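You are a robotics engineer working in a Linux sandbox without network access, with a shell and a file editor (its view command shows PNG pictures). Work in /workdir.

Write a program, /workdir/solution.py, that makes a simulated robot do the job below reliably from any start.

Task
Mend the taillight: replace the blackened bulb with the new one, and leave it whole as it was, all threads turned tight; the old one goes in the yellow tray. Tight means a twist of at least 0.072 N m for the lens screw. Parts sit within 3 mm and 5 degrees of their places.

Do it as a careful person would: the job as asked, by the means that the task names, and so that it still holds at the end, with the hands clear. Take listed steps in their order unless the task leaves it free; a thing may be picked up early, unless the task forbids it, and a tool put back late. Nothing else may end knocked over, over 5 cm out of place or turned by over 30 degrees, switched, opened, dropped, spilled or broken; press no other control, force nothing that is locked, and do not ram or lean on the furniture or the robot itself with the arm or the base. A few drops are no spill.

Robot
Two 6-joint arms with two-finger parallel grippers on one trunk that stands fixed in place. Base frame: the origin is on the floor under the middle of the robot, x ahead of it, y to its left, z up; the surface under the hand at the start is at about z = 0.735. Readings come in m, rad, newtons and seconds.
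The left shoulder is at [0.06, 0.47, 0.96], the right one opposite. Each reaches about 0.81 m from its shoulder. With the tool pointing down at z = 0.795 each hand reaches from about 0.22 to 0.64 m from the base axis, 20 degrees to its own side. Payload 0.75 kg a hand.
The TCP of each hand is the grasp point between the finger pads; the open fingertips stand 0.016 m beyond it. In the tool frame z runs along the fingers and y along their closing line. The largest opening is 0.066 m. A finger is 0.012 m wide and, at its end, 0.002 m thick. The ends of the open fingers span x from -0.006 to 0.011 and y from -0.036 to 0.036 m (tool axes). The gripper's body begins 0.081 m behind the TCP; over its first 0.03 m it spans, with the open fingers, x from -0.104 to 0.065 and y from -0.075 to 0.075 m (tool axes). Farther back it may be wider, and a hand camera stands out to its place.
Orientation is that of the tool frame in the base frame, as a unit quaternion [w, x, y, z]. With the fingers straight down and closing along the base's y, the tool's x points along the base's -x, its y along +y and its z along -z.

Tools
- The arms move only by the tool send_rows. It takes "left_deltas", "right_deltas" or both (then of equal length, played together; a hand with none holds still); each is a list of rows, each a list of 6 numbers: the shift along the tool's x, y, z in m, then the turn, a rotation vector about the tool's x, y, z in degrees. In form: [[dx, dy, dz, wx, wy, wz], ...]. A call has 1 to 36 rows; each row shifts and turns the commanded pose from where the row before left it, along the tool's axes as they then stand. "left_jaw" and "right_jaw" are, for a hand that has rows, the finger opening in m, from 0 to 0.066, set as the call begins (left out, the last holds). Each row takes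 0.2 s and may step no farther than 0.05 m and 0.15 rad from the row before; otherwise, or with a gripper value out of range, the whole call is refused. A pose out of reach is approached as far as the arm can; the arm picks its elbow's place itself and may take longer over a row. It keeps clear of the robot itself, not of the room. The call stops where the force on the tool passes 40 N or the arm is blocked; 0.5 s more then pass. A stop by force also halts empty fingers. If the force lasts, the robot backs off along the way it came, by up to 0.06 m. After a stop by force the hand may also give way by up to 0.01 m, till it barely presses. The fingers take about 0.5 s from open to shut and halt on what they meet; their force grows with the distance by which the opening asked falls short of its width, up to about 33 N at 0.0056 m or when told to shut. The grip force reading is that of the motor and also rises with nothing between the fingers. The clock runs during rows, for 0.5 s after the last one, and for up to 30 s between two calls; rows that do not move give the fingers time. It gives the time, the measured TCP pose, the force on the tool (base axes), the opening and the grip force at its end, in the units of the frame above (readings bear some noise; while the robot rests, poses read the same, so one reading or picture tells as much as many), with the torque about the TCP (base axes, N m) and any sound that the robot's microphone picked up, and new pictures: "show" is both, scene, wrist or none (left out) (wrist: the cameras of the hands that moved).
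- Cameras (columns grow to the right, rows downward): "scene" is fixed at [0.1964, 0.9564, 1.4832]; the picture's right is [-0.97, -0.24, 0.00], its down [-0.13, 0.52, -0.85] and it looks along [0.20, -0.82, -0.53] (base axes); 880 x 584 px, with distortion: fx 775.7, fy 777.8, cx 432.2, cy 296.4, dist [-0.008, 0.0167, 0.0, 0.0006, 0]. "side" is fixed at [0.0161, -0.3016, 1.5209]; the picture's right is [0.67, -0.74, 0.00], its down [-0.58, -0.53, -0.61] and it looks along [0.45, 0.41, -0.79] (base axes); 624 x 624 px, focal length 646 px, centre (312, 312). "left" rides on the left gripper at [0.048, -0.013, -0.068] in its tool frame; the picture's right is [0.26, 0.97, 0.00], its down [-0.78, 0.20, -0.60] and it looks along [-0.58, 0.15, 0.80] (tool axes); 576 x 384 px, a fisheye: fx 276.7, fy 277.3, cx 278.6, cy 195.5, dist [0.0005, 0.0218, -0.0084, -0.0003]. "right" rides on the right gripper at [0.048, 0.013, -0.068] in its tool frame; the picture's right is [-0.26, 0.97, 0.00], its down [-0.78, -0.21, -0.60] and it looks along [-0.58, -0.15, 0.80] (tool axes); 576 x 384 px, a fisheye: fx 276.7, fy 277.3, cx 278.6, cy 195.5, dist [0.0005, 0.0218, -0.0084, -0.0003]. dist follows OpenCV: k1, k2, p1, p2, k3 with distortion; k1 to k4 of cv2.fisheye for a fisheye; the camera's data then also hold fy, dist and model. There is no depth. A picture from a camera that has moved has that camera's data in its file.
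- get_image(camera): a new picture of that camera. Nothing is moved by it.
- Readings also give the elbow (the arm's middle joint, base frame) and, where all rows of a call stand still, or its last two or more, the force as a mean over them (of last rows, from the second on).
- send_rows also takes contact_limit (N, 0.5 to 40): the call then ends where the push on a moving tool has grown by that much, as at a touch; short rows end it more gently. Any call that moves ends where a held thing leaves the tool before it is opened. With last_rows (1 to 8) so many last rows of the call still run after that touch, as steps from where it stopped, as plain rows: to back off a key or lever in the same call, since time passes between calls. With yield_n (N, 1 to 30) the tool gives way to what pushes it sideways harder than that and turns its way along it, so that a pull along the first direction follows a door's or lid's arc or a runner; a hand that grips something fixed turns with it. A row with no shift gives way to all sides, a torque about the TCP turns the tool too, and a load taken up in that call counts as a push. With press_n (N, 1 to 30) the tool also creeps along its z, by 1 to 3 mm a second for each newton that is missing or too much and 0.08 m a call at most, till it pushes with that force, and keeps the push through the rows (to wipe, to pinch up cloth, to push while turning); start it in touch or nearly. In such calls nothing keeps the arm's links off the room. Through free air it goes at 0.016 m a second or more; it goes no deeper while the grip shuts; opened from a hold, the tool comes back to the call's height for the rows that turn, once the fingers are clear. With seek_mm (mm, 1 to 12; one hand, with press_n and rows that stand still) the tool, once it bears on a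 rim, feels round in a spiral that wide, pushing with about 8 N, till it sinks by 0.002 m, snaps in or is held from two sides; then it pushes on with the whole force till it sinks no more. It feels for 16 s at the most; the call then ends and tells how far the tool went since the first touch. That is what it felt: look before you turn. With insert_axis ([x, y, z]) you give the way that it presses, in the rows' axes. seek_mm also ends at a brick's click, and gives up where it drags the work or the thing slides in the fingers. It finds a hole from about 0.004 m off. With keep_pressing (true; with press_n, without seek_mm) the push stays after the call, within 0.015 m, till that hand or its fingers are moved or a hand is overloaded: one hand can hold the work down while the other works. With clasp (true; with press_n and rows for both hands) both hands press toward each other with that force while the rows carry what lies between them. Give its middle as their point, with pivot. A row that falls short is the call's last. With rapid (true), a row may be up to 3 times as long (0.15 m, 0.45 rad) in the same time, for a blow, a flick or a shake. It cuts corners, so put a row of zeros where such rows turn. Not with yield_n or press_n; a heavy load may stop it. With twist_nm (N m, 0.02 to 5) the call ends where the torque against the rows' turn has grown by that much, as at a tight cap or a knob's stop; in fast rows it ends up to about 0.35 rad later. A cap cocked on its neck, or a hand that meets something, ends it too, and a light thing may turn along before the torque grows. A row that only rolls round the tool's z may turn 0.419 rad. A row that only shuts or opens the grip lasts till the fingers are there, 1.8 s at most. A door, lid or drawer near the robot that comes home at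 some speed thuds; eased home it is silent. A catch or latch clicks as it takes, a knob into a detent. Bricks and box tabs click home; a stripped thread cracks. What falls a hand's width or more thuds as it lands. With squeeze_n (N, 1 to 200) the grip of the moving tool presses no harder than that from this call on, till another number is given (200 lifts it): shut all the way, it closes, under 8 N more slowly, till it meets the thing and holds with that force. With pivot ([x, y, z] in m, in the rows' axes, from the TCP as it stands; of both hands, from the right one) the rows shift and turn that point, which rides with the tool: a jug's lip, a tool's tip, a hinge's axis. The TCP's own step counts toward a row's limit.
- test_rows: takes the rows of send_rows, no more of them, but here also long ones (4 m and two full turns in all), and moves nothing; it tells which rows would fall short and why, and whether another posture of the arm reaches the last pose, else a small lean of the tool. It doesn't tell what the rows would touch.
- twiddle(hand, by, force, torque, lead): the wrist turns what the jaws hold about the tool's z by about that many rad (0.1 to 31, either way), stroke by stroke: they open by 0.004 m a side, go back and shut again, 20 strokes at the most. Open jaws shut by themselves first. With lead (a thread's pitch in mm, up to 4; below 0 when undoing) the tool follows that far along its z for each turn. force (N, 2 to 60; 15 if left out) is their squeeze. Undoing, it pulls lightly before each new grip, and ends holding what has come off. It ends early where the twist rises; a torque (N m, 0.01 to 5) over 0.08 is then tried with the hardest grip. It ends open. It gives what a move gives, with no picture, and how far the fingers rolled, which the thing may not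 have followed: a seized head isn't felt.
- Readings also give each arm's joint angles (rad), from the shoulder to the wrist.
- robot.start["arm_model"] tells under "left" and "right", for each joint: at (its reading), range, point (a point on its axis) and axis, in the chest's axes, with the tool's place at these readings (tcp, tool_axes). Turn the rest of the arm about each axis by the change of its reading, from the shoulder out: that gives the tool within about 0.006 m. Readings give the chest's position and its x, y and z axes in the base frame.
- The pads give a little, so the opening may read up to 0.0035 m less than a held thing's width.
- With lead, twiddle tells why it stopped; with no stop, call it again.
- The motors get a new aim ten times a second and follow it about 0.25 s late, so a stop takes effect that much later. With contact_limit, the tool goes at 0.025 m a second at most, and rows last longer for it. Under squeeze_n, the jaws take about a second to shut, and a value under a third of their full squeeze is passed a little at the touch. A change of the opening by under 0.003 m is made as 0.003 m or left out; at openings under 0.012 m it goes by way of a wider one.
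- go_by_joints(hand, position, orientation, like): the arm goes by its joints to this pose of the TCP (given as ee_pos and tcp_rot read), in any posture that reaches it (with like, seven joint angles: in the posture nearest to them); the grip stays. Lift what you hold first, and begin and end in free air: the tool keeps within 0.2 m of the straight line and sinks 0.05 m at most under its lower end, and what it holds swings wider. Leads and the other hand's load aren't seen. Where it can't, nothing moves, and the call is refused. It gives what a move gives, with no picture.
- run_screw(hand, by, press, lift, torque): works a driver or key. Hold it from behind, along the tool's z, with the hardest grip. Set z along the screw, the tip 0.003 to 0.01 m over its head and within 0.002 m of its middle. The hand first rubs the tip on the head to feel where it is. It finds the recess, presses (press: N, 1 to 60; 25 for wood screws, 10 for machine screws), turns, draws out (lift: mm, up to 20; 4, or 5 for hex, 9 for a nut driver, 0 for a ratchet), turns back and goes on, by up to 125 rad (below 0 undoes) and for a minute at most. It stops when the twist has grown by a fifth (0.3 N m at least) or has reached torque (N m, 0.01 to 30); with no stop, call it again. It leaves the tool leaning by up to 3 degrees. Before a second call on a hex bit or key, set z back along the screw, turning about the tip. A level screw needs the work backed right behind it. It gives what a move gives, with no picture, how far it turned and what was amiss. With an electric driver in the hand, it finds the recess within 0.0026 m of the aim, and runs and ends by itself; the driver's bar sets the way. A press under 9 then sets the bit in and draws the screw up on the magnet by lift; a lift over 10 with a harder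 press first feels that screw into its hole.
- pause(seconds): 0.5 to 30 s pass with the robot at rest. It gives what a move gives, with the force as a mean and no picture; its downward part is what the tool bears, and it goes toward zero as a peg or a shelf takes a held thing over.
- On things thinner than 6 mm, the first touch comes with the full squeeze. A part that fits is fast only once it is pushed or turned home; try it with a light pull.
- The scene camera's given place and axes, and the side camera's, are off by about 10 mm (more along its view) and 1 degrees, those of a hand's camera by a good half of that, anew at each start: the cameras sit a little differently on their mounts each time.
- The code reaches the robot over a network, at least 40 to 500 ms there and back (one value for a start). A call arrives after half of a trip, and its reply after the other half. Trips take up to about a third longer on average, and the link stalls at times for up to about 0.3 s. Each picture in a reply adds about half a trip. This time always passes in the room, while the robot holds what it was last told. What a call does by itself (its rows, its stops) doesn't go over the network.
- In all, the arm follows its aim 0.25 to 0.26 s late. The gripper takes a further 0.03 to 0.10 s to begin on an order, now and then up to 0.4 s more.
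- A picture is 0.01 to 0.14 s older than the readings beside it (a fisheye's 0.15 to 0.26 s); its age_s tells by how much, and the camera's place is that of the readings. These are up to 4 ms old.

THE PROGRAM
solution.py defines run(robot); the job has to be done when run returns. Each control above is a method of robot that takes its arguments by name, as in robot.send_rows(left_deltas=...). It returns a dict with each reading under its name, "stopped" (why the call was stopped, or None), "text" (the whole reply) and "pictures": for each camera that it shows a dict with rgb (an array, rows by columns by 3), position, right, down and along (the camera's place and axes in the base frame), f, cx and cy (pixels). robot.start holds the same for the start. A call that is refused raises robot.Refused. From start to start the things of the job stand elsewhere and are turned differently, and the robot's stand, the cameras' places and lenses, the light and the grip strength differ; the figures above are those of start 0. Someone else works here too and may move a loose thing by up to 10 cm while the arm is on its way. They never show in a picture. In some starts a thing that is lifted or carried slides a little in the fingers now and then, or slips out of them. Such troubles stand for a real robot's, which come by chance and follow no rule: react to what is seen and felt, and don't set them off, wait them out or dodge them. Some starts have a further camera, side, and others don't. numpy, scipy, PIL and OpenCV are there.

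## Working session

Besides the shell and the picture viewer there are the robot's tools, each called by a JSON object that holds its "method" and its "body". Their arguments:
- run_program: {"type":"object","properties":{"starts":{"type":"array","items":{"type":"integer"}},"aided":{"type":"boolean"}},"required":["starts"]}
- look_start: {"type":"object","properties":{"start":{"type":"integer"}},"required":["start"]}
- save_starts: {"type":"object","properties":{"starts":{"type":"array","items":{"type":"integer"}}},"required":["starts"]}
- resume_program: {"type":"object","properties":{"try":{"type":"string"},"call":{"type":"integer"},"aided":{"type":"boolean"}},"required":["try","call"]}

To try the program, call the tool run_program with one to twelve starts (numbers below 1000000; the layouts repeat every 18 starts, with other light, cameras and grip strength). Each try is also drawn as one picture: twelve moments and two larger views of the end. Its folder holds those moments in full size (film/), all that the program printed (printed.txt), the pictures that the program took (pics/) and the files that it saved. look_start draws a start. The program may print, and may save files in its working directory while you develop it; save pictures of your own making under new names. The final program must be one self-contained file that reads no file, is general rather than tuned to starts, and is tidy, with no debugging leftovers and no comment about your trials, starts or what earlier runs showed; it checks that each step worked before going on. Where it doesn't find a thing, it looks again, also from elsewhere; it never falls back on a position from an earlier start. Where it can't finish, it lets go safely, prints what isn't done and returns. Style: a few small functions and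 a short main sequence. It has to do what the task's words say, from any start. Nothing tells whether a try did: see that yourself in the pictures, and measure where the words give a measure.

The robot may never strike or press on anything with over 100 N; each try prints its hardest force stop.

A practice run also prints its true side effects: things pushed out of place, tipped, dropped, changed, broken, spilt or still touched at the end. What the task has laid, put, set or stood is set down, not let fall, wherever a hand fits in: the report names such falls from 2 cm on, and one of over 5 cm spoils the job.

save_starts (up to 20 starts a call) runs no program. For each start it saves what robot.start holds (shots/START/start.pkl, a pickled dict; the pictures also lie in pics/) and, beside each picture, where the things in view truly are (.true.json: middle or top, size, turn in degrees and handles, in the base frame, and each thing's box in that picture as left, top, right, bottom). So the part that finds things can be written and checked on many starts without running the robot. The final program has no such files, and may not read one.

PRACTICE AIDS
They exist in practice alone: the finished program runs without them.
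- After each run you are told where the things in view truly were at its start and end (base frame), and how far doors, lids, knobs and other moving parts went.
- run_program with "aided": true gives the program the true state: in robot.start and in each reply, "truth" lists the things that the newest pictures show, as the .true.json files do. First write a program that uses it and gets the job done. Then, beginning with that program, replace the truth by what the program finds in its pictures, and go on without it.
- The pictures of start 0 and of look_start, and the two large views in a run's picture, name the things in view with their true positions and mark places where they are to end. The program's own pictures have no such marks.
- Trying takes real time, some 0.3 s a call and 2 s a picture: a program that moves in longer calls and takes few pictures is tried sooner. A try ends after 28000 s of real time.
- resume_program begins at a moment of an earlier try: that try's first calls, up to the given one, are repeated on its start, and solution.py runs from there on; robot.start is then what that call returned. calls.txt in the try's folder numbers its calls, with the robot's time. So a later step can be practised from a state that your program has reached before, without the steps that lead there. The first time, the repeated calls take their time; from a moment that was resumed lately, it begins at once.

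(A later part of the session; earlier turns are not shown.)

```bash
cd /workdir/dev; wc -l *.py; cat core.py
```

```text
     8 a1.py
    12 a2.py
    16 a3.py
    12 a4.py
    22 a5.py
    12 b1.py
    30 b2.py
    30 b3.py
    15 c1.py
    15 c2.py
    11 c3.py
    10 c4.py
    15 c5.py
     5 c6.py
    12 c7.py
   210 core.py
   206 core_old.py
   194 core_v1.py
    61 dbg.py
    18 e1.py
    12 e10.py
    10 e11.py
    13 e12.py
    11 e13.py
    12 e14.py
    16 e15.py
     4 e16.py
     8 e17.py
    13 e18.py
    17 e2.py
    16 e3.py
    13 e4.py
    19 e5.py
    18 e6.py
    15 e7.py
    17 e8.py
    15 e9.py
    66 fing.py
     9 h.py
    27 j1.py
    17 j2.py
    19 j3.py
    20 k1.py
    16 k2.py
    10 k3.py
     7 k4.py
    23 kin.py
    65 lens.py
    36 lib0.py
   110 lib1.py
    29 lib2.py
    52 lib3.py
    72 mock.py
    11 mont.py
    25 off.py
    21 plan.py
   661 steps.py
   390 steps_v1.py
   586 steps_v2.py
   661 steps_v3.py
    16 t1.py
    20 t10.py
    33 t11.py
    30 t12.py
    23 t2.py
    12 t3.py
    15 t4.py
    12 t5.py
    12 t6.py
    10 t7.py
     8 t8.py
    12 t9.py
    13 v1.py
     9 v2.py
    39 vis0.py
   339 vision.py
   230 vision_old.py
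   324 vision_v1.py
  5233 total
"""Mend the taillight: lens off, old bulb into the tray, new bulb in, lens on, both screws tight."""
from contextlib import suppress
from itertools import chain, islice, product
from types import SimpleNamespace

import cv2
import numpy as np
from numpy.linalg import inv, norm
from scipy.ndimage import (binary_closing, binary_fill_holes, binary_opening, distance_transform_edt, gaussian_filter,
                           label, map_coordinates, maximum_filter, minimum_filter)
from scipy.optimize import least_squares
from scipy.spatial.transform import Rotation


class Trouble(Exception):
    """A step cannot be finished."""


# ---------------------------------------------------------------- geometry

X, Y, Z = np.eye(3)


def frame(position=(0, 0, 0), turn=(0, 0, 0)):
    """A pose from a position and a rotation vector."""
    pose = np.eye(4)
    pose[:3, :3], pose[:3, 3] = cv2.Rodrigues(np.array(turn, float))[0], position
    return pose


def apply(pose, points):
    return np.asarray(points) @ pose[:3, :3].T + pose[:3, 3]


def rotvec(pose):
    return Rotation.from_matrix(pose[:3, :3]).as_rotvec()


def unit(vector):
    return vector / (norm(vector, axis=-1, keepdims=True) + 1e-12)


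def swing(start, end):
    """The least turn that takes one direction to another."""
    return frame(turn=unit(np.cross(start, end)) * np.arccos(np.clip(start @ end, -1, 1)))


def bearing(vector):
    return np.arctan2(vector[1], vector[0])


def grid(*axes):
    return np.stack(np.meshgrid(*axes), -1).reshape(-1, len(axes))


def down(position, heading=0.0, tilt=0.0):
    """The tool pointing down and tilted towards a heading; its camera is on the side that it comes from."""
    return frame(position, heading * Z) @ frame(turn=(np.pi - tilt) * Y)


# ---------------------------------------------------------------- arms

JOINTS = [0, 1, 3, 4, 5, 6]
AXES = np.array([Z, Y, Y, Z, Y, Z])
LINKS = np.array([0 * Z, [0.0595, 0, 0.3], 0.3 * Z, 0 * Z, 0 * Z, 0.2 * Z])
LOWEST = np.array([-3.0, -1.7, 0.5, -2.4, 0.22, -2.95])          # clear of the stops and of the straight postures
HIGHEST = np.array([3.0, 1.2, 3.0, 2.4, 2.1, 2.95])
FRICTION = np.array([0.003, 0.013, 0.008, 0.004, 0.005, 0.004])   # rad by which a joint trails its aim
STIFFNESS = np.array([140, 160, 140, 30, 30, 10.0])               # N m / rad
TIP = 0.016                                                       # fingertips beyond the TCP
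MOUNTS = {"left": frame([0.0475, -0.0127, -0.068], [-0.5436, -0.4177, 1.2641]),
          "right": frame([0.0475, 0.0127, -0.068], [-0.4479, -0.5828, 1.7599])}


class Arm:
    """One arm and its camera. `aim` holds the commanded joint angles, `offsets` what their readings lack."""

    def __init__(self, robot, name):
        self.robot, self.name, self.reading = robot, name, robot.start
        model = robot.start["arm_model"][name]
        self.shoulder = np.add(model["point"][1], robot.start["chest position"])
        self.side = np.sign(self.shoulder[1])
        self.signs = np.where(AXES[:, 2], np.sign(model["axis"][0][2]), 1)
        self.mount, self.offsets, self.shut = MOUNTS[name], np.zeros(6), False
        self.aim, self.sag = self.angles(), np.array([0, -0.019, -0.006, 0, 0, 0])

    def read(self, key):
        return np.array(self.reading[f"{self.name}_{key}"])

    def gap(self):
        return float(self.read("finger_gap"))

    def angles(self):
        return self.read("joint angles")[JOINTS] * self.signs

    def chain(self, joints):
        pose = frame(self.shoulder)
        for axis, link, angle in zip(AXES, LINKS, joints):
            pose = pose @ frame(turn=angle * axis) @ frame(link)
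        return pose

    def pose(self, joints=None):
        """Where the tool truly is at these joint readings, or now."""
        return self.chain((self.angles() if joints is None else joints) + self.offsets)

    def joints(self, target):
        """The joint readings at which the tool is at a pose."""
        wrist, upper, fore = apply(target, -LINKS[5]) - self.shoulder, norm(LINKS[1]), norm(LINKS[2])
        bend = np.arccos(np.clip((wrist @ wrist - upper ** 2 - fore ** 2) / (2 * upper * fore), -1, 1))
        lift = np.arctan2(norm(wrist[:2]), wrist[2]) - np.arctan2(fore * np.sin(bend), upper + fore * np.cos(bend))
        crank = np.arctan2(LINKS[1, 0], LINKS[1, 2])
        hand = inv(frame(turn=bearing(wrist) * Z) @ frame(turn=(lift + bend) * Y)) @ target
        turns = bearing(hand[:, 2]), np.arccos(np.clip(hand[2, 2], -1, 1)), bearing(hand[2, :2] * [-1, 1])
        return np.r_[bearing(wrist), lift - crank, bend + crank, turns] - self.offsets

    def margin(self, *targets):
        """By how many rad the joints keep inside their working range at all these poses."""
        joints = np.array([self.joints(target) for target in targets])
        return min((joints - LOWEST).min(), (HIGHEST - joints).min())

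    def checked(self, target):
        if self.margin(target) < -0.08:
            raise Trouble(f"the {self.name} arm cannot reach {target[:3, 3].round(3)}")
        return self.joints(target)

    def call(self, control, **arguments):
        try:
            self.reading = control(**arguments)
        except self.robot.Refused as refusal:
            raise Trouble(f"the {self.name} arm refused: {refusal}")
        if self.reading["stopped"]:
            self.aim = self.angles()
            raise Trouble(f"the {self.name} arm stopped: {self.reading['stopped']}")

    def send(self, path, jaw=None, **options):
        """Run through joint aims, a row each."""
        if jaw is not None:
            options[f"{self.name}_jaw"], self.shut = float(jaw), jaw == 0
        for first in range(0, len(path), 36):
            poses = [self.chain(joints) for joints in [self.aim, *path[first:first + 36]]]
            steps = [inv(a) @ b for a, b in zip(poses, poses[1:])]
            rows = [np.round(np.r_[step[:3, 3], np.degrees(rotvec(step))], 8).tolist() for step in steps]
            self.call(self.robot.send_rows, **{f"{self.name}_deltas": rows}, **options)
            self.aim = path[first:first + 36][-1]

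    def towards(self, goal, rate=0.1):
        """Joint aims from the present one to a goal, at so many rad a row."""
        change = np.abs(goal - self.aim)
        return list(np.linspace(self.aim, goal, int(max(change[:3].sum() * 1.6, change.sum()) / rate) + 2)[1:])

    def go(self, goal, rate=0.1):
        self.send(self.towards(goal, rate) + [goal])

    def roll_to(self, wrist, **options):
        self.send(self.towards(np.r_[self.aim[:5], wrist], 0.41), **options)

    def travel(self, target):
        """Go to a pose through free air, by the joints."""
        goal, like = self.checked(target) + self.sag, np.zeros(7)
        pose, like[JOINTS] = self.chain(goal), goal * self.signs
        turn = np.roll(Rotation.from_matrix(pose[:3, :3]).as_quat(), 1)
        self.call(self.robot.go_by_joints, hand=self.name, position=pose[:3, 3].tolist(), orientation=turn.tolist(),
                  like=like.tolist())
        self.aim = goal

    def meant(self):
        """The pose at which the aim leaves the tool in free air."""
        return self.pose(self.aim - self.sag)

    def move(self, target):
        """Go to a pose, the TCP on a straight line and each joint helped over its friction."""
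        start, goal, ends = self.aim - self.sag, self.checked(target), (self.meant()[:3, 3], target[:3, 3])
        count, path = int(max(norm(np.subtract(*ends)) / 0.02, np.abs(goal - start).sum() / 0.1)) + 2, []
        for joints, point in zip(np.linspace(start, goal, count)[1:], np.linspace(*ends, count)[1:]):
            pose = self.pose(joints)
            path.append(self.checked(frame(point - pose[:3, 3]) @ pose))
        pushed = path + self.sag + FRICTION * np.clip(np.diff([self.angles(), *path], axis=0) / 0.003, -1, 1)
        self.send([*self.towards(pushed[0]), *pushed[1:], pushed[-1], pushed[-1], goal + self.sag])

    def rise(self, height):
        self.move(frame(height * Z) @ self.meant())

    def reach(self, target, across=0.0015, upright=0.002, tries=5):
        """Come to rest at a pose, learning by how much the joints sag there."""
        for _ in range(tries):
            self.move(target)
            error, miss = self.pose()[:3, 3] - target[:3, 3], self.joints(target) - self.angles()
            if VERBOSE: print("   miss", (miss * 1e3).round(0), "err", (error * 1e3).round(1), "sag", (self.sag * 1e3).round(0))
            if norm(error[:2]) < across and abs(error[2]) < upright:
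                return
            self.sag = np.clip(self.sag + 0.5 * miss / max(1, norm(error) / 0.008), -0.05, 0.05)
        if norm(error) > 0.006:
            raise Trouble(f"the {self.name} hand does not get to {target[:3, 3].round(3)}")

    def loaded(self, force, aim):
        """The joint aims at which the tool, held where it is, pushes downward by so much more than at this aim."""
        sink = np.array([self.pose()[2, 3] - self.pose(self.angles() + 1e-4 * e)[2, 3] for e in np.eye(6)]) / 1e-4
        return aim + sink * force / STIFFNESS

    def press(self, force):
        self.go(self.loaded(force, self.aim), 0.03)

    def grip(self, opening, squeeze=200, rows=1):
        """Set the jaws and tell their gap."""
        self.send([self.aim] * rows, opening, squeeze_n=squeeze)
        return self.gap()

    def look(self):
        self.send([self.aim] * 2, show="wrist")
        return View(self.reading["pictures"][self.name], self)
```

```bash
cd /workdir/dev; cat steps.py
```

```text
# ---------------------------------------------------------------- looking round

HALF = frame(turn=np.pi * Z)
SAFE = 0.88                                                      # height of the TCP for travelling
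BENCH = [[0.42, -0.05], [0.32, 0.15], [0.38, -0.22], [0.33, 0.33]]     # places to look at for what is lost


def lift_clear(arm, height=SAFE):
    if arm.pose()[2, 3] < height - 0.01:
        arm.rise(height - arm.pose()[2, 3] + 0.005)


def park(arm):
    rest = down([0.22, 0.38 * arm.side, 1.0], -0.5 * arm.side)
    if norm(arm.pose() - rest) > 0.3:
        lift_clear(arm)
        arm.travel(rest)


def look_at(arm, point, distance, veer=0.0, tilt=0.1, roll=0.0):
    """A view of a point from the arm's own side, tilted as far as its reach needs; None if there is no such pose."""
    heading = bearing(point - arm.shoulder) - arm.side * veer
    for more in np.arange(0, 0.7, 0.1):
        target = down(point, heading, tilt + more) @ frame(turn=roll * Z) @ frame([0.3 * distance - 0.023, 0, -distance])
        if arm.margin(target) > 0.05:
            lift_clear(arm, min(SAFE, target[2, 3]))
            arm.travel(target)
            return arm.look()


def vantages(arm, points, distance=0.22):
    """Views of these places on the bench, then the same from other sides."""
    for veer, roll in ((0, 0), (0.5, 0.6), (-0.3, -1.2)):
        for point in points:
            view = look_at(arm, np.r_[point[:2], BOARD], distance, veer, roll=roll)
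            if view is not None:
                yield view


def find_lens(arm, guess, height=TOP):
    """The pose of the lens that stands at this height, in its place or off it."""
    arm.grip(0.066)
    for view in vantages(arm, [guess, *BENCH]):
        rays = see_screws(view, height)
        if rays is not None:
            lens = lens_between(view, rays)
            if abs(lens[2, 3] - height) < 0.05:
                return lens
    raise Trouble("the lens is not to be seen")


def solve_offsets(arm, lens, sights):
    """The joint offsets and the lens's pose that explain the sights of its screws, and each sight's error."""
    def placed(values):
        return frame([*values[6:8], TOP], values[8] * Z)

    def errors(values):
        heads = apply(placed(values), np.outer(SCREWS, X) + HEAD * Z)
        return np.array([np.cross(apply(inv(arm.chain(joints + values[:6]) @ arm.mount), heads), rays)
                         for joints, rays in sights])

    values, spread = np.r_[np.zeros(6), lens[:2, 3], bearing(lens[:, 0])], np.array([0.002, 0.01, 0.01, 0.05, 0.05, 0.05])
    for loss in ("soft_l1", "cauchy"):
        values = least_squares(lambda v: np.r_[errors(v).ravel() / 0.0006, v[:6] / spread], values, loss=loss, x_scale=0.01).x
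    return values[:6], placed(values), norm(errors(values), axis=-1).max(1)


def calibrate(arm, guess):
    """Find how the camera sits and what the joint readings lack, from views of the closed taillight. Gives its pose."""
    for _ in range(3):
        lens, views, sights = find_lens(arm, guess), [], []
        middle = np.r_[lens[:2, 3], TOP]
        for distance, veer, tilt, roll in ((0.14, 0, 0.1, 0), (0.09, 0, 0.1, 1.5), (0.1, 0, 0.1, 2.7), (0.09, 0, 0.1, -1.5),
                                            (0.13, -0.6, 0.5, 0), (0.12, 0.6, 0.5, 0), (0.12, 0.5, 0.85, 2), (0.13, 0, 0.65, 0)):
            view = look_at(arm, middle, distance, veer, tilt, roll)
            rays = see_screws(view) if view else None
            if rays is not None:
                seen = lens_between(view, rays)
                order = 1 if seen[:, 0] @ lens[:, 0] > 0 else -1
                middle = np.r_[seen[:2, 3], TOP]
                sights.append((view.joints, rays[::order] @ view.camera[:3, :3]))
                views.append(view)
                if len(views) < 6:
                    arm.grip(0.025)
                    views.append(arm.look())
                    arm.grip(0.066)
        if len(sights) >= 5:
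            arm.mount, share = fit_mount(MOUNTS[arm.name], views)
            arm.offsets, lens, errors = solve_offsets(arm, lens, sights)
            log("calibrate", arm.name, share, (arm.mount - MOUNTS[arm.name])[:3, 3] * 1e3, np.degrees(arm.offsets), errors * 1e3, lens[:2, 3], np.degrees(bearing(lens[:, 0])))
            if share > 0.5 and np.sum(errors < 0.002) >= max(5, len(sights) - 1):
                return lens
    raise Trouble(f"the {arm.name} arm's pictures do not agree")


def align(arms, lenses):
    """Turn each arm's frame about its waist until both see the taillight in the same place. Gives that pose."""
    def turned(angles):
        return [frame(arm.shoulder, angle * Z) @ frame(-arm.shoulder) @ lens for arm, angle, lens in zip(arms, angles, lenses)]

    angles = least_squares(lambda a: np.r_[np.subtract(*turned(a))[:2, 3] / 0.002, a / 0.03], [0, 0], loss="cauchy").x
    for arm, angle in zip(arms, angles):
        arm.offsets[0] += angle
    log("align", np.degrees(angles))
    return turned(angles)[1]


def close_views(arm, point, distance=0.08, rolls=(-0.9, 0.9)):
    """Views of a point from close by, with the camera on several sides of it."""
    arm.grip(0.066)
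    views = [look_at(arm, point, distance, roll=roll) for roll in rolls]
    if None in views:
        raise Trouble(f"the {arm.name} arm cannot look at {point.round(3)}")
    return views


def level(pose, height):
    return frame([*pose[:2, 3], height], bearing(pose[:, 0]) * Z)


def facing(pose, like):
    """The pose, or its half turn if that points more like another."""
    return pose if pose[:, 0] @ like[:, 0] > 0 else pose @ HALF


def across(pose):
    """The pose with its x axis to the robot's right."""
    return facing(pose, frame(turn=-np.pi / 2 * Z))


def measure_lens(arm, guess, height=TOP):
    """The exact pose of the lens, turned as near as may be to the guess."""
    for attempt in range(4):
        lens = level(find_lens(arm, guess[:, 3], height) if attempt else guess, height)
        views = close_views(arm, lens[:3, 3])
        lens, share = fit(views, LENS, search(views[0], LENS, lens, 0.012, 0.07), rise=0.006)
        log("lens", arm.name, share, lens[:3, 3], np.degrees(bearing(lens[:, 0])), np.degrees(lens[:2, 2]))
        if share > 0.6:
            return facing(lens, guess)
    raise Trouble("the lens cannot be made out")


def measure_body(arm, guess):
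    """The exact pose of the open taillight, turned as near as may be to the guess, and the views that gave it."""
    places_near = [guess[:2, 3] + shift for shift in ([0, 0], [0, 0.08], [0, -0.08])]
    for body in chain([guess], (pose for view in vantages(arm, places_near) for pose in see_bodies(view))):
        if norm((body - guess)[:2, 3]) < 0.15:
            with suppress(Trouble):
                views = close_views(arm, body[:3, 3] - 0.02 * Z)
                fits = [fit(views, BODY, search(views[0], BODY, body @ turn, 0.012, 0.07)) for turn in (np.eye(4), HALF)]
                body, share = max(fits, key=lambda found: found[1])
                log("body", arm.name, share, body[:3, 3], np.degrees(bearing(body[:, 0])), np.degrees(body[:2, 2]))
                if share > 0.5:
                    return facing(level(body, TOP), guess), views
    raise Trouble("the taillight's body cannot be made out")


def survey(arm, points):
    arm.grip(0.066)
    return bare_ground(list(islice(vantages(arm, points), len(points) + 2)))


def under(pose, half_x, half_y):
    """Map of a rectangle about a pose."""
    return (np.abs(apply(inv(pose), MAP)[..., :2]) < [half_x, half_y]).all(-1)


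def places(near, height, *needs):
    """Level poses for which each (map, half length, half width) has room; the roomiest and nearest come first."""
    points, yaws, room = MAP[::6, ::6].reshape(-1, 3), np.array([0, 0.2, -0.2, 0.4, -0.4]), 0.015
    for bare, half_x, half_y in needs:
        depth = (distance_transform_edt(bare) - distance_transform_edt(~bare)) * PITCH
        area = grid(np.linspace(-half_x, half_x, 15), np.linspace(-half_y, half_y, 7), [0])
        cells = [(points[:, None] + apply(frame(turn=(yaw - np.pi / 2) * Z), area) - MAP[0, 0]) / PITCH for yaw in yaws]
        room = np.minimum(room, nearest(depth, np.array(cells)[..., :2]).min(-1))
    worth = room - 0.05 * norm(points[:, :2] - near[:2], axis=1) - 0.01 * np.abs(yaws)[:, None]
    for turn, k in zip(*np.unravel_index(np.argsort(-worth, axis=None), worth.shape)):
        if room[turn, k] > -0.015:
            yield frame(points[k] + height * Z, (yaws[turn] - np.pi / 2) * Z)


def first(choices, lack):
    for choice in choices:
        return choice
    raise Trouble(lack)


def get_ready(bench):
    """Calibrate both arms, note the taillight's place and choose a bare one where both hands can work on it."""
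    left, right = arms = bench.arms
    lenses = []
    for arm in arms:
        lenses.append(calibrate(alone(bench, arm), lenses[0][:2, 3] if lenses else [0.4, 0]))
    bench.home = bench.light = align(arms, lenses)
    board, table = np.logical_or(survey(right, [[0.33, -0.12], [0.33, 0.0]]),
                                 survey(alone(bench, left), [[0.33, 0.08], [0.3, 0.25], [0.44, 0.14]]))
    board |= under(bench.home, 0.085, 0.055)
    spots = places([0.33, 0.03], TOP, (board, 0.07, 0.045), (binary_closing(board | table, iterations=7), 0.135, 0.02))
    bench.spot = first((spot for spot in spots if right.margin(spot @ HOLD, spot @ PIN) > 0.1
                        and left.margin(spot @ PULL, spot @ down(0.06 * Z), spot @ down(0.06 * Z, np.pi)) > 0.1),
                       "there is no room to work in")
    log("spot", bench.spot[:2, 3], np.degrees(bearing(bench.spot[:, 0])))


# ---------------------------------------------------------------- taking and putting

def alone(bench, worker):
    """Park the other arm, and give this one."""
    for arm in bench.arms:
        if arm is not worker:
            park(arm)
    return worker


def hover(arm, target, height=0.05):
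    lift_clear(arm, min(SAFE, target[2, 3] + height))
    arm.travel(frame(height * Z) @ target)


def take(arm, width, squeeze):
    gap = arm.grip(0, squeeze, 3)
    log("take", arm.name, gap)
    if abs(gap - width) > 0.004:
        raise Trouble(f"the {arm.name} hand has not got hold")


def release(arm):
    """Ease off, open the fingers if they are shut, and lift them clear."""
    arm.go(arm.angles() + arm.sag, 0.03)
    if arm.shut:
        arm.grip(min(arm.gap() + 0.016, 0.066), rows=2)
    arm.rise(0.06)


def set_down(arm, target, force=4):
    arm.reach(frame(0.006 * Z) @ target, 0.001, 0.002, 5)
    arm.move(target)
    arm.press(force)
    log("set", (arm.pose() - target)[:3, 3] * 1e3, arm.gap())
    release(arm)


def let_go(arm):
    """After a trouble: lower what the hand still holds until it stands, and release it."""
    with suppress(Trouble):
        arm.go(arm.aim)
    with suppress(Trouble):
        while arm.shut and arm.gap() > 0.015 and arm.meant()[2, 3] > max(TABLE, arm.pose()[2, 3] - 0.008):
            arm.rise(-0.006)
    with suppress(Trouble):
        if arm.pose()[2, 3] < SAFE:
            release(arm)


# ---------------------------------------------------------------- the lens

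HEIGHT = 0.043     # of the lens
WIDTH = 0.0555     # gap of the fingers on the lens


def lens_grasp(arm, *lenses):
    """The least tilted hold across the lens, in its frame, that the arm reaches at all these poses; or None."""
    for tilt, heading in product(np.arange(0, 0.9, 0.1), [0, np.pi]):
        grasp = down(-0.004 * Z, heading, tilt)
        if arm.margin(*[frame(rise * Z) @ lens @ grasp for lens in lenses for rise in (0, 0.07)]) > 0.1:
            return grasp


def take_lens(arm, lens, grasp, squeeze=15):
    """Grip the lens after a last look at it. Gives how it lies in the tool frame."""
    if grasp is None:
        raise Trouble("the lens is out of reach")
    hover(arm, lens @ grasp, 0.07)
    arm.reach(frame(0.04 * Z) @ lens @ grasp, 0.003, 0.004)
    view = arm.look()
    seen, share = fit([view], LENS, search(view, LENS, lens, 0.008, 0.07))
    log("pre", arm.name, share, (seen - lens)[:3, 3] * 1e3, np.degrees(bearing(seen[:, 0]) - bearing(lens[:, 0])))
    if share < 0.55:
        raise Trouble("the lens is not where it was")
    lens = level(seen, seen[2, 3])
    arm.reach(frame(0.022 * Z) @ lens @ grasp)
    arm.reach(lens @ grasp)
    take(arm, WIDTH, squeeze)
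    held = inv(arm.pose()) @ lens
    held[1, 3] = 0
    return held


def pass_over(arm, target, height):
    """Take what the hand holds over to a pose, with the TCP at this height."""
    arm.rise(height - arm.meant()[2, 3])
    arm.move(frame((height - target[2, 3]) * Z) @ target)


def carry(bench, goal):
    """Carry the closed taillight by its lens to a goal."""
    for _ in range(3):
        grasps = [(arm, lens_grasp(arm, bench.light, goal)) for arm in bench.arms]
        able = sorted([(grasp[2, 2], k) for k, (_, grasp) in enumerate(grasps) if grasp is not None])
        arm = alone(bench, bench.arms[first(able, "the taillight is out of reach")[1]])
        lens = bench.light = level(measure_lens(arm, bench.light), TOP)
        if norm((lens - goal)[:2, 3]) < 0.008 and lens[:, 0] @ goal[:, 0] > np.cos(0.06):
            return
        held = take_lens(arm, lens, lens_grasp(arm, lens, goal))
        try:
            pass_over(arm, goal @ inv(held), TOP + 0.041)
            set_down(arm, goal @ inv(held))
        finally:
            bench.light = level(arm.pose() @ held, TOP)
    raise Trouble("the taillight does not stay where it is put")


def take_off_lens(bench):
    """Stand the lens, with its loose screws in it, on a bare place. Tells whether the body has stayed behind."""
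    left = alone(bench, bench.arms[0])
    _, table = survey(left, [[0.3, 0.33], [0.3, 0.2]])
    lens = across(measure_lens(left, bench.light))
    rests = places([0.3, 0.28], TABLE + HEIGHT, (table & ~under(bench.light, 0.17, 0.08), 0.07, 0.04))
    rest = first((rest for rest in rests if lens_grasp(left, rest, lens) is not None), "there is no room for the lens")
    target = rest @ inv(take_lens(left, lens, lens_grasp(left, rest, lens)))
    pass_over(left, target, TOP + 0.047)
    set_down(left, target)
    bench.lens = measure_lens(left, rest, TABLE + HEIGHT)
    return bench.lens[2, 3] < TABLE + HEIGHT + 0.0035


def put_on_lens(bench):
    """Set the lens on the body with its screws in their posts."""
    left = alone(bench, bench.arms[0])
    if norm((bench.lens - bench.light)[:2, 3]) < 0.1:
        take_off_lens(bench)
    bench.light, _ = measure_body(left, bench.light)
    body, lens = across(bench.light), across(measure_lens(left, bench.lens, TABLE + HEIGHT))
    held = take_lens(left, lens, lens_grasp(left, lens, body))
    try:
        pass_over(left, body @ inv(held), TOP + 0.047)
        view = left.look()
        seen, share = fit([view], LENS, search(view, LENS, view.tool @ held, 0.004, 0.035))
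        log("in hand", share, (inv(view.tool) @ seen - held)[:3, 3] * 1e3, np.degrees(rotvec(inv(view.tool @ held) @ seen)))
        if share > 0.6:
            held = inv(view.tool) @ seen
        left.reach(frame(0.02 * Z) @ body @ inv(held), 0.0008, 0.002, 6)
        set_down(left, body @ inv(held), 6)
    finally:
        bench.lens = level(left.pose() @ held, TOP)
    bench.lens = measure_lens(left, bench.lens)
    if abs(bench.lens[2, 3] + 0.001 - TOP) > 0.0022 or bench.lens[2, 2] < np.cos(0.06):
        raise Trouble("the lens does not sit on the body")
    bench.light = facing(level(bench.lens, TOP), bench.light)


# ---------------------------------------------------------------- the screws

HOLD = down([0.047, 0, -0.01], np.pi, 0.87)     # the right hand on the lens, while the left works at its other end
WOUND = -2.85                                   # the left wrist's angle at one end of a stroke
LEAD = 0.0008                                   # a screw's advance in one turn
FREE = 0.005                                    # how far a screw has risen when its thread lets go
TIGHT = 0.072                                   # N m


def hold_lens(bench):
    """Press the taillight down by the right end of its lens. Gives about where the left screw's head is, and the
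    left wrist's angles at which a stroke on it begins and ends."""
    left, right = bench.arms
    bench.light = level(measure_lens(alone(bench, right), bench.light), TOP)
    held = take_lens(right, across(bench.light), HOLD, 20)
    right.press(6)
    screw = level(right.pose() @ held, TOP) @ frame(SCREWS[0] * X)
    return screw[:3, 3], (WOUND, left.joints(screw @ down(TIP * Z))[5] - 0.8)


def upright(arm, point, wrist):
    """The tool pointing down at a point, with the wrist at this angle."""
    target = down(point, bearing(point - arm.shoulder))
    return target @ frame(turn=(wrist - arm.joints(target)[5]) * Z)


def find_head(arm, guess, wrists):
    """Hover over a screw and find its head from three sides. Gives it, and how far it stands above its seat."""
    point = np.r_[guess[:2], TOP + HEAD + 0.002]
    arm.grip(0.04)
    hover(arm, upright(arm, point + 0.035 * Z, wrists[1]), 0.015)
    arm.reach(upright(arm, point + 0.035 * Z, wrists[1]), 0.003, 0.003)
    views = []
    for wrist in np.linspace(wrists[1], wrists[0], 3):
        arm.roll_to(wrist)
        views.append(arm.look())
    rays, contrasts = zip(*[disc(view, redness(view.rgb), point, 0.0043, 0.012) for view in views])
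    head, miss = crossing(views, rays)
    log("head", (head - point + 0.002 * Z) * 1e3, miss * 1e3, np.array(contrasts), screw_truth(arm))
    if miss > 0.001 or min(contrasts) < 0.1:
        raise Trouble("a screw's head cannot be made out")
    return head, head[2] - TOP - HEAD


def strokes(arm, head, start, end, limits, rate=0.41, inward=0.0013):
    """Turn a screw with the fingertips, one stroke for each torque limit (or None). Yields whether the stroke met its
    limit, and ends early where the head gets out of the fingers."""
    target = upright(arm, np.r_[head[:2], TOP + TIP], start) @ frame(-inward * X)
    arm.roll_to(start, jaw=0.018)
    arm.reach(frame(0.004 * Z) @ target, 0.001, 0.002, 6)
    roll = np.outer(np.linspace(0, end - start, int(abs(end - start) / rate) + 2), np.eye(6)[5])
    lifted, pressed, eased = (arm.loaded(force, arm.joints(target) + arm.sag) for force in (-3.5, 8, 2))
    arm.send([pressed] * 2)
    for limit in limits:
        arm.send([pressed] * 2 + [eased], 0, squeeze_n=200)
        if 0.005 < arm.gap() < 0.01:
            with suppress(Trouble):
                arm.send([*(eased + roll[1:])], **({"twist_nm": limit} if limit else {}))
        log_stroke(arm, limit, rate)
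        if not 0.005 < arm.gap() < 0.01:
            return
        yield bool(arm.reading["stopped"])
        back = np.r_[lifted[:5], arm.aim[5]]
        arm.send([*arm.towards(back), back, back, *np.linspace(back, lifted, int(abs(back - lifted)[5] / 0.41) + 2)[1:],
                  pressed, pressed], 0.018)


def undo_screw(bench):
    """Turn the left screw out of its post; it stays in the lens."""
    (left, right), (head, wrists), spent = bench.arms, hold_lens(bench), 0
    for _ in range(6):
        head, risen = find_head(left, head, wrists)
        if spent >= 1 and risen > FREE / 2:
            lift_clear(left)
            return release(right)
        count = int(max(FREE + 0.0005 - max(risen, 0), LEAD / 2) / LEAD * 2 * np.pi / (wrists[1] - wrists[0])) + 1
        made = len(list(strokes(left, head, *wrists[::-1], [None] * count)))
        spent = 1 if made == count else spent + 0.5 * (risen > 0.6 * FREE)     # at the top it may turn no farther
        release(left)
    raise Trouble("a lens screw does not come loose")


def tighten_screw(bench):
    """Run the left screw in, then turn it until it has twice withstood the twist that counts as tight."""
    (left, right), (head, wrists), withstood = bench.arms, hold_lens(bench), 0
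    for _ in range(10):
        head, risen = find_head(left, head, wrists)
        if risen > 0.001:
            any(strokes(left, head, *wrists, [TIGHT] * 19))
        else:
            withstood += sum(list(strokes(left, head, WOUND, WOUND + 1, [None, TIGHT, None, TIGHT, None], 0.1, 0.003))[:-1])
        release(left)
        if withstood >= 2:
            lift_clear(left)
            return release(right)
    raise Trouble("a lens screw does not get tight")


# ---------------------------------------------------------------- the bulbs
# A bulb's frame has its origin in the middle of the glass and z towards the stub.

LEAN = 0.96                                     # tilt of a hand at the socket
SEAT = down(-0.014 * Z)                         # a seated bulb, in the taillight's frame
PINCH = np.array([0.002, 0, 0.006])             # the middle of a held bulb's glass, in the tool frame
PULL = down(SEAT[:3, 3], 0, LEAN) @ frame(-PINCH)                            # the left hand on the old bulb
PIN = down([0.008, 0, -0.0382], np.pi, LEAN) @ frame([-0.0086, 0, -TIP])     # the right fingertips on the body beside it
ALOFT = 0.83                                    # height at which a held bulb clears all else


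def socket_is_empty(arm, bench):
    """Measure the open taillight, and tell whether the socket's dark hole shows."""
    bench.light, views = measure_body(alone(bench, arm), bench.light)
    contrasts = [disc(view, brightness(view.rgb), apply(bench.light, MOUTH * Z), 0.006, 0.003)[1] for view in views]
    log("socket", np.array(contrasts))
    return np.mean(contrasts) > 0.42


def approach(arm, target, opening):
    """Come to a pose from behind and above."""
    arm.grip(opening)
    hover(arm, target @ frame(-0.03 * Z), 0.05)
    arm.reach(frame(0.02 * Z) @ target @ frame(-0.01 * Z))
    arm.reach(target)


def pull_bulb(bench):
    """Pull the old bulb out with the left hand while the right one pins the body. Gives its pose in the tool frame."""
    left, right = bench.arms
    approach(right, across(measure_body(alone(bench, right), bench.light)[0]) @ PIN, 0.05)
    pinned = right.aim
    right.press(8)
    approach(left, across(bench.light) @ PULL, 0.034)
    take(left, 2 * GLASS, 200)
    rest, bulb, held = left.aim, bench.light @ SEAT, inv(left.pose()) @ bench.light @ SEAT
    for force in range(8, 37, 4):
        if right.read("ft_force")[2] < 28:
            right.go(right.loaded(force + 4, pinned), 0.04)
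        left.go(left.loaded(-force, rest), 0.04)
        log("pull", force, (apply(left.pose(), held[:3, 3]) - bulb[:3, 3]) * 1e3, left.read("ft_force"), left.gap(), right.read("ft_force"))
        if apply(left.pose(), held[:3, 3])[2] > bulb[2, 3] + 0.016:
            left.rise(ALOFT - left.meant()[2, 3])
            release(right)
            return held
    raise Trouble("the old bulb does not come out")


def find_tray(arm, guess):
    arm.grip(0.066)
    for view in vantages(arm, [guess, [0.4, 0.05], [0.35, 0.3], [0.4, -0.1]]):
        seen = see_tray(view)
        if seen is not None and seen[1]:
            return seen[0]
    raise Trouble("the tray is not to be seen")


def lies_in_tray(arm, tray):
    views = close_views(arm, tray, 0.11, rolls=(0, 1.5))
    contrasts = [disc(view, brightness(view.rgb), tray + GLASS * Z, GLASS, 0.045)[1] for view in views]
    log("in tray", np.array(contrasts))
    return max(contrasts) > 0.4


def laying(arm, held, point):
    """The least tilted pose of the tool in which the held bulb rests on a point."""
    for tilt in np.arange(0, 0.9, 0.1):
        tool = down(point, bearing(point - arm.shoulder), tilt)
        bulb = tool @ held
        tool = frame(point + max(GLASS, 0.005 - STUB * bulb[2, 2]) * Z - bulb[:3, 3]) @ tool
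        if arm.margin(tool, frame(0.06 * Z) @ tool) > 0.1:
            return tool
    raise Trouble(f"the {arm.name} arm cannot reach {point.round(3)}")


def discard_bulb(bench):
    """Take the old bulb out and lay it in the tray."""
    left = alone(bench, bench.arms[0])
    tray = find_tray(left, [0.38, 0.17])
    if not socket_is_empty(left, bench):
        held = pull_bulb(bench)
        for _ in range(3):
            pass_over(left, laying(left, held, tray), ALOFT)
            seen = see_tray(left.look())
            log("tray", tray, seen)
            if seen is None or norm(seen[0] - tray) < 0.015:
                break
            tray = seen[0]
        set_down(left, laying(left, held, tray), 2)
    if not lies_in_tray(alone(bench, left), tray):
        raise Trouble("the old bulb is not in the tray")


def measure_bulb(arm, glass):
    """The exact pose of a bulb that lies at about this place; or None."""
    views = close_views(arm, glass, rolls=(-1.5, 0.3, 2.1))
    rays, contrasts = zip(*[disc(view, -np.log(view.rgb.min(2) + 8), glass, GLASS, 0.012) for view in views])
    glass, miss = crossing(views, rays)
    stub, share = stub_direction(views, glass)
    log("bulb", glass, miss * 1e3, np.array(contrasts), stub, share)
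    if miss < 0.002 and share > 0.5:
        return frame(glass) @ swing(Z, stub)


def find_bulb(arm):
    arm.grip(0.066)
    for view in vantages(arm, [[0.42, -0.18], [0.42, -0.05], [0.33, -0.3], [0.33, 0.05]], 0.2):
        glass = see_glass(view)
        bulb = None if glass is None else measure_bulb(arm, glass)
        if bulb is not None:
            return bulb
    raise Trouble("the new bulb is not to be seen")


def seating(arm, body, held):
    """The tool's pose in which the held bulb is in the socket."""
    tool = across(body) @ down(0 * Z, np.pi * (arm.side < 0), LEAN)
    tool = swing((tool @ held)[:3, 2], -Z) @ tool
    return frame((body @ SEAT - tool @ held)[:3, 3]) @ tool


def bulb_grasps(arm, bulb, body):
    """The poses, best first, in which the arm can so take a lying bulb that it can also seat it."""
    for veer, lean in product((0, 0.25, -0.25, 0.5, -0.5), (0.9, 1.0, 0.75, 1.07)):
        tilt = np.arccos(-bulb[2, 2]) - lean
        grasp = down(bulb[:3, 3], bearing(bulb[:, 2]) + veer, tilt) @ HALF @ frame(-PINCH)
        if tilt < 0.75 and arm.margin(grasp, frame(0.06 * Z) @ grasp, seating(arm, body, inv(grasp) @ bulb)) > 0.05:
            log("grasp", veer, lean)
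            yield grasp


def take_bulb(arm, bulb, grasp):
    """Pinch a lying bulb by its glass. Gives its pose in the tool frame."""
    arm.grip(0.034)
    hover(arm, grasp, 0.06)
    arm.reach(frame(0.014 * Z) @ grasp, 0.001, 0.002, 5)
    arm.move(grasp)
    arm.press(3)
    log("down", (arm.pose() - grasp)[:3, 3] * 1e3)
    take(arm, 2 * GLASS, 200)
    held = inv(arm.pose()) @ bulb
    held[1, 3] = 0
    return held


def fit_bulb(bench):
    """Fetch the new bulb and push it into the socket."""
    left, right = bench.arms
    if socket_is_empty(right, bench):
        bulb = find_bulb(right)
        held = take_bulb(right, bulb, first(bulb_grasps(right, bulb, bench.light), "the new bulb is out of reach"))
        target = seating(right, bench.light, held)
        pass_over(right, target, ALOFT)
        right.reach(frame(0.032 * Z) @ target); right.look(); bulb_truth(right, "high", held, bench)
        for k, shift in enumerate([0 * Z, *(0.0017 * np.c_[SPOKES[[6, 18, 0, 12]], np.zeros(4)])]):
            trial = frame(shift) @ target
            right.reach(frame(0.012 * Z) @ trial, 0.0007, 0.002, 6)
            right.look(); bulb_truth(right, "over", held, bench)
            if k == 0: side_look(left, bench)
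            right.move(trial)
            rest = right.aim
            right.press(4)
            right.look(); bulb_truth(right, "down", held, bench)
            if right.pose()[2, 3] < target[2, 3] + 0.0042:
                break
        for force in (10, 17, 24):
            if right.read("ft_force")[2] < 30:
                right.go(right.loaded(force, rest), 0.04)
                bulb_truth(right, force, held, bench)
        right.look()
        release(right)
        bulb_truth(right, "let go", held, bench)
        if socket_is_empty(right, bench):
            raise Trouble("the new bulb is not in the socket")


# ---------------------------------------------------------------- the job

def attempt(step, bench, *arguments):
    """Do a step; after a trouble, let go and begin it again with a new look."""
    for _ in range(TRIES):
        try:
            log("==", step.__name__, max(arm.reading["clock"] for arm in bench.arms))
            return step(bench, *arguments)
        except Trouble as trouble:
            print(f"{step.__name__}: {trouble}")
            for arm in bench.arms:
                let_go(arm)
    raise Trouble(step.__name__)


def open_light(bench):
    """Undo the screws, each in its turn at the left end, until the lens comes off alone."""
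    for turn in range(4):
        attempt(carry, bench, bench.spot @ HALF if turn % 2 else bench.spot)
        attempt(undo_screw, bench)
        if turn:
            if attempt(take_off_lens, bench):
                return
            bench.light = facing(level(bench.lens, TOP), bench.light)
    raise Trouble("the lens does not come off")


def close_light(bench):
    """Put the lens on, tighten both screws and set the taillight back in its place."""
    attempt(put_on_lens, bench)
    attempt(tighten_screw, bench)
    attempt(carry, bench, facing(bench.spot, bench.light @ HALF))
    attempt(tighten_screw, bench)
    attempt(carry, bench, bench.home)
```

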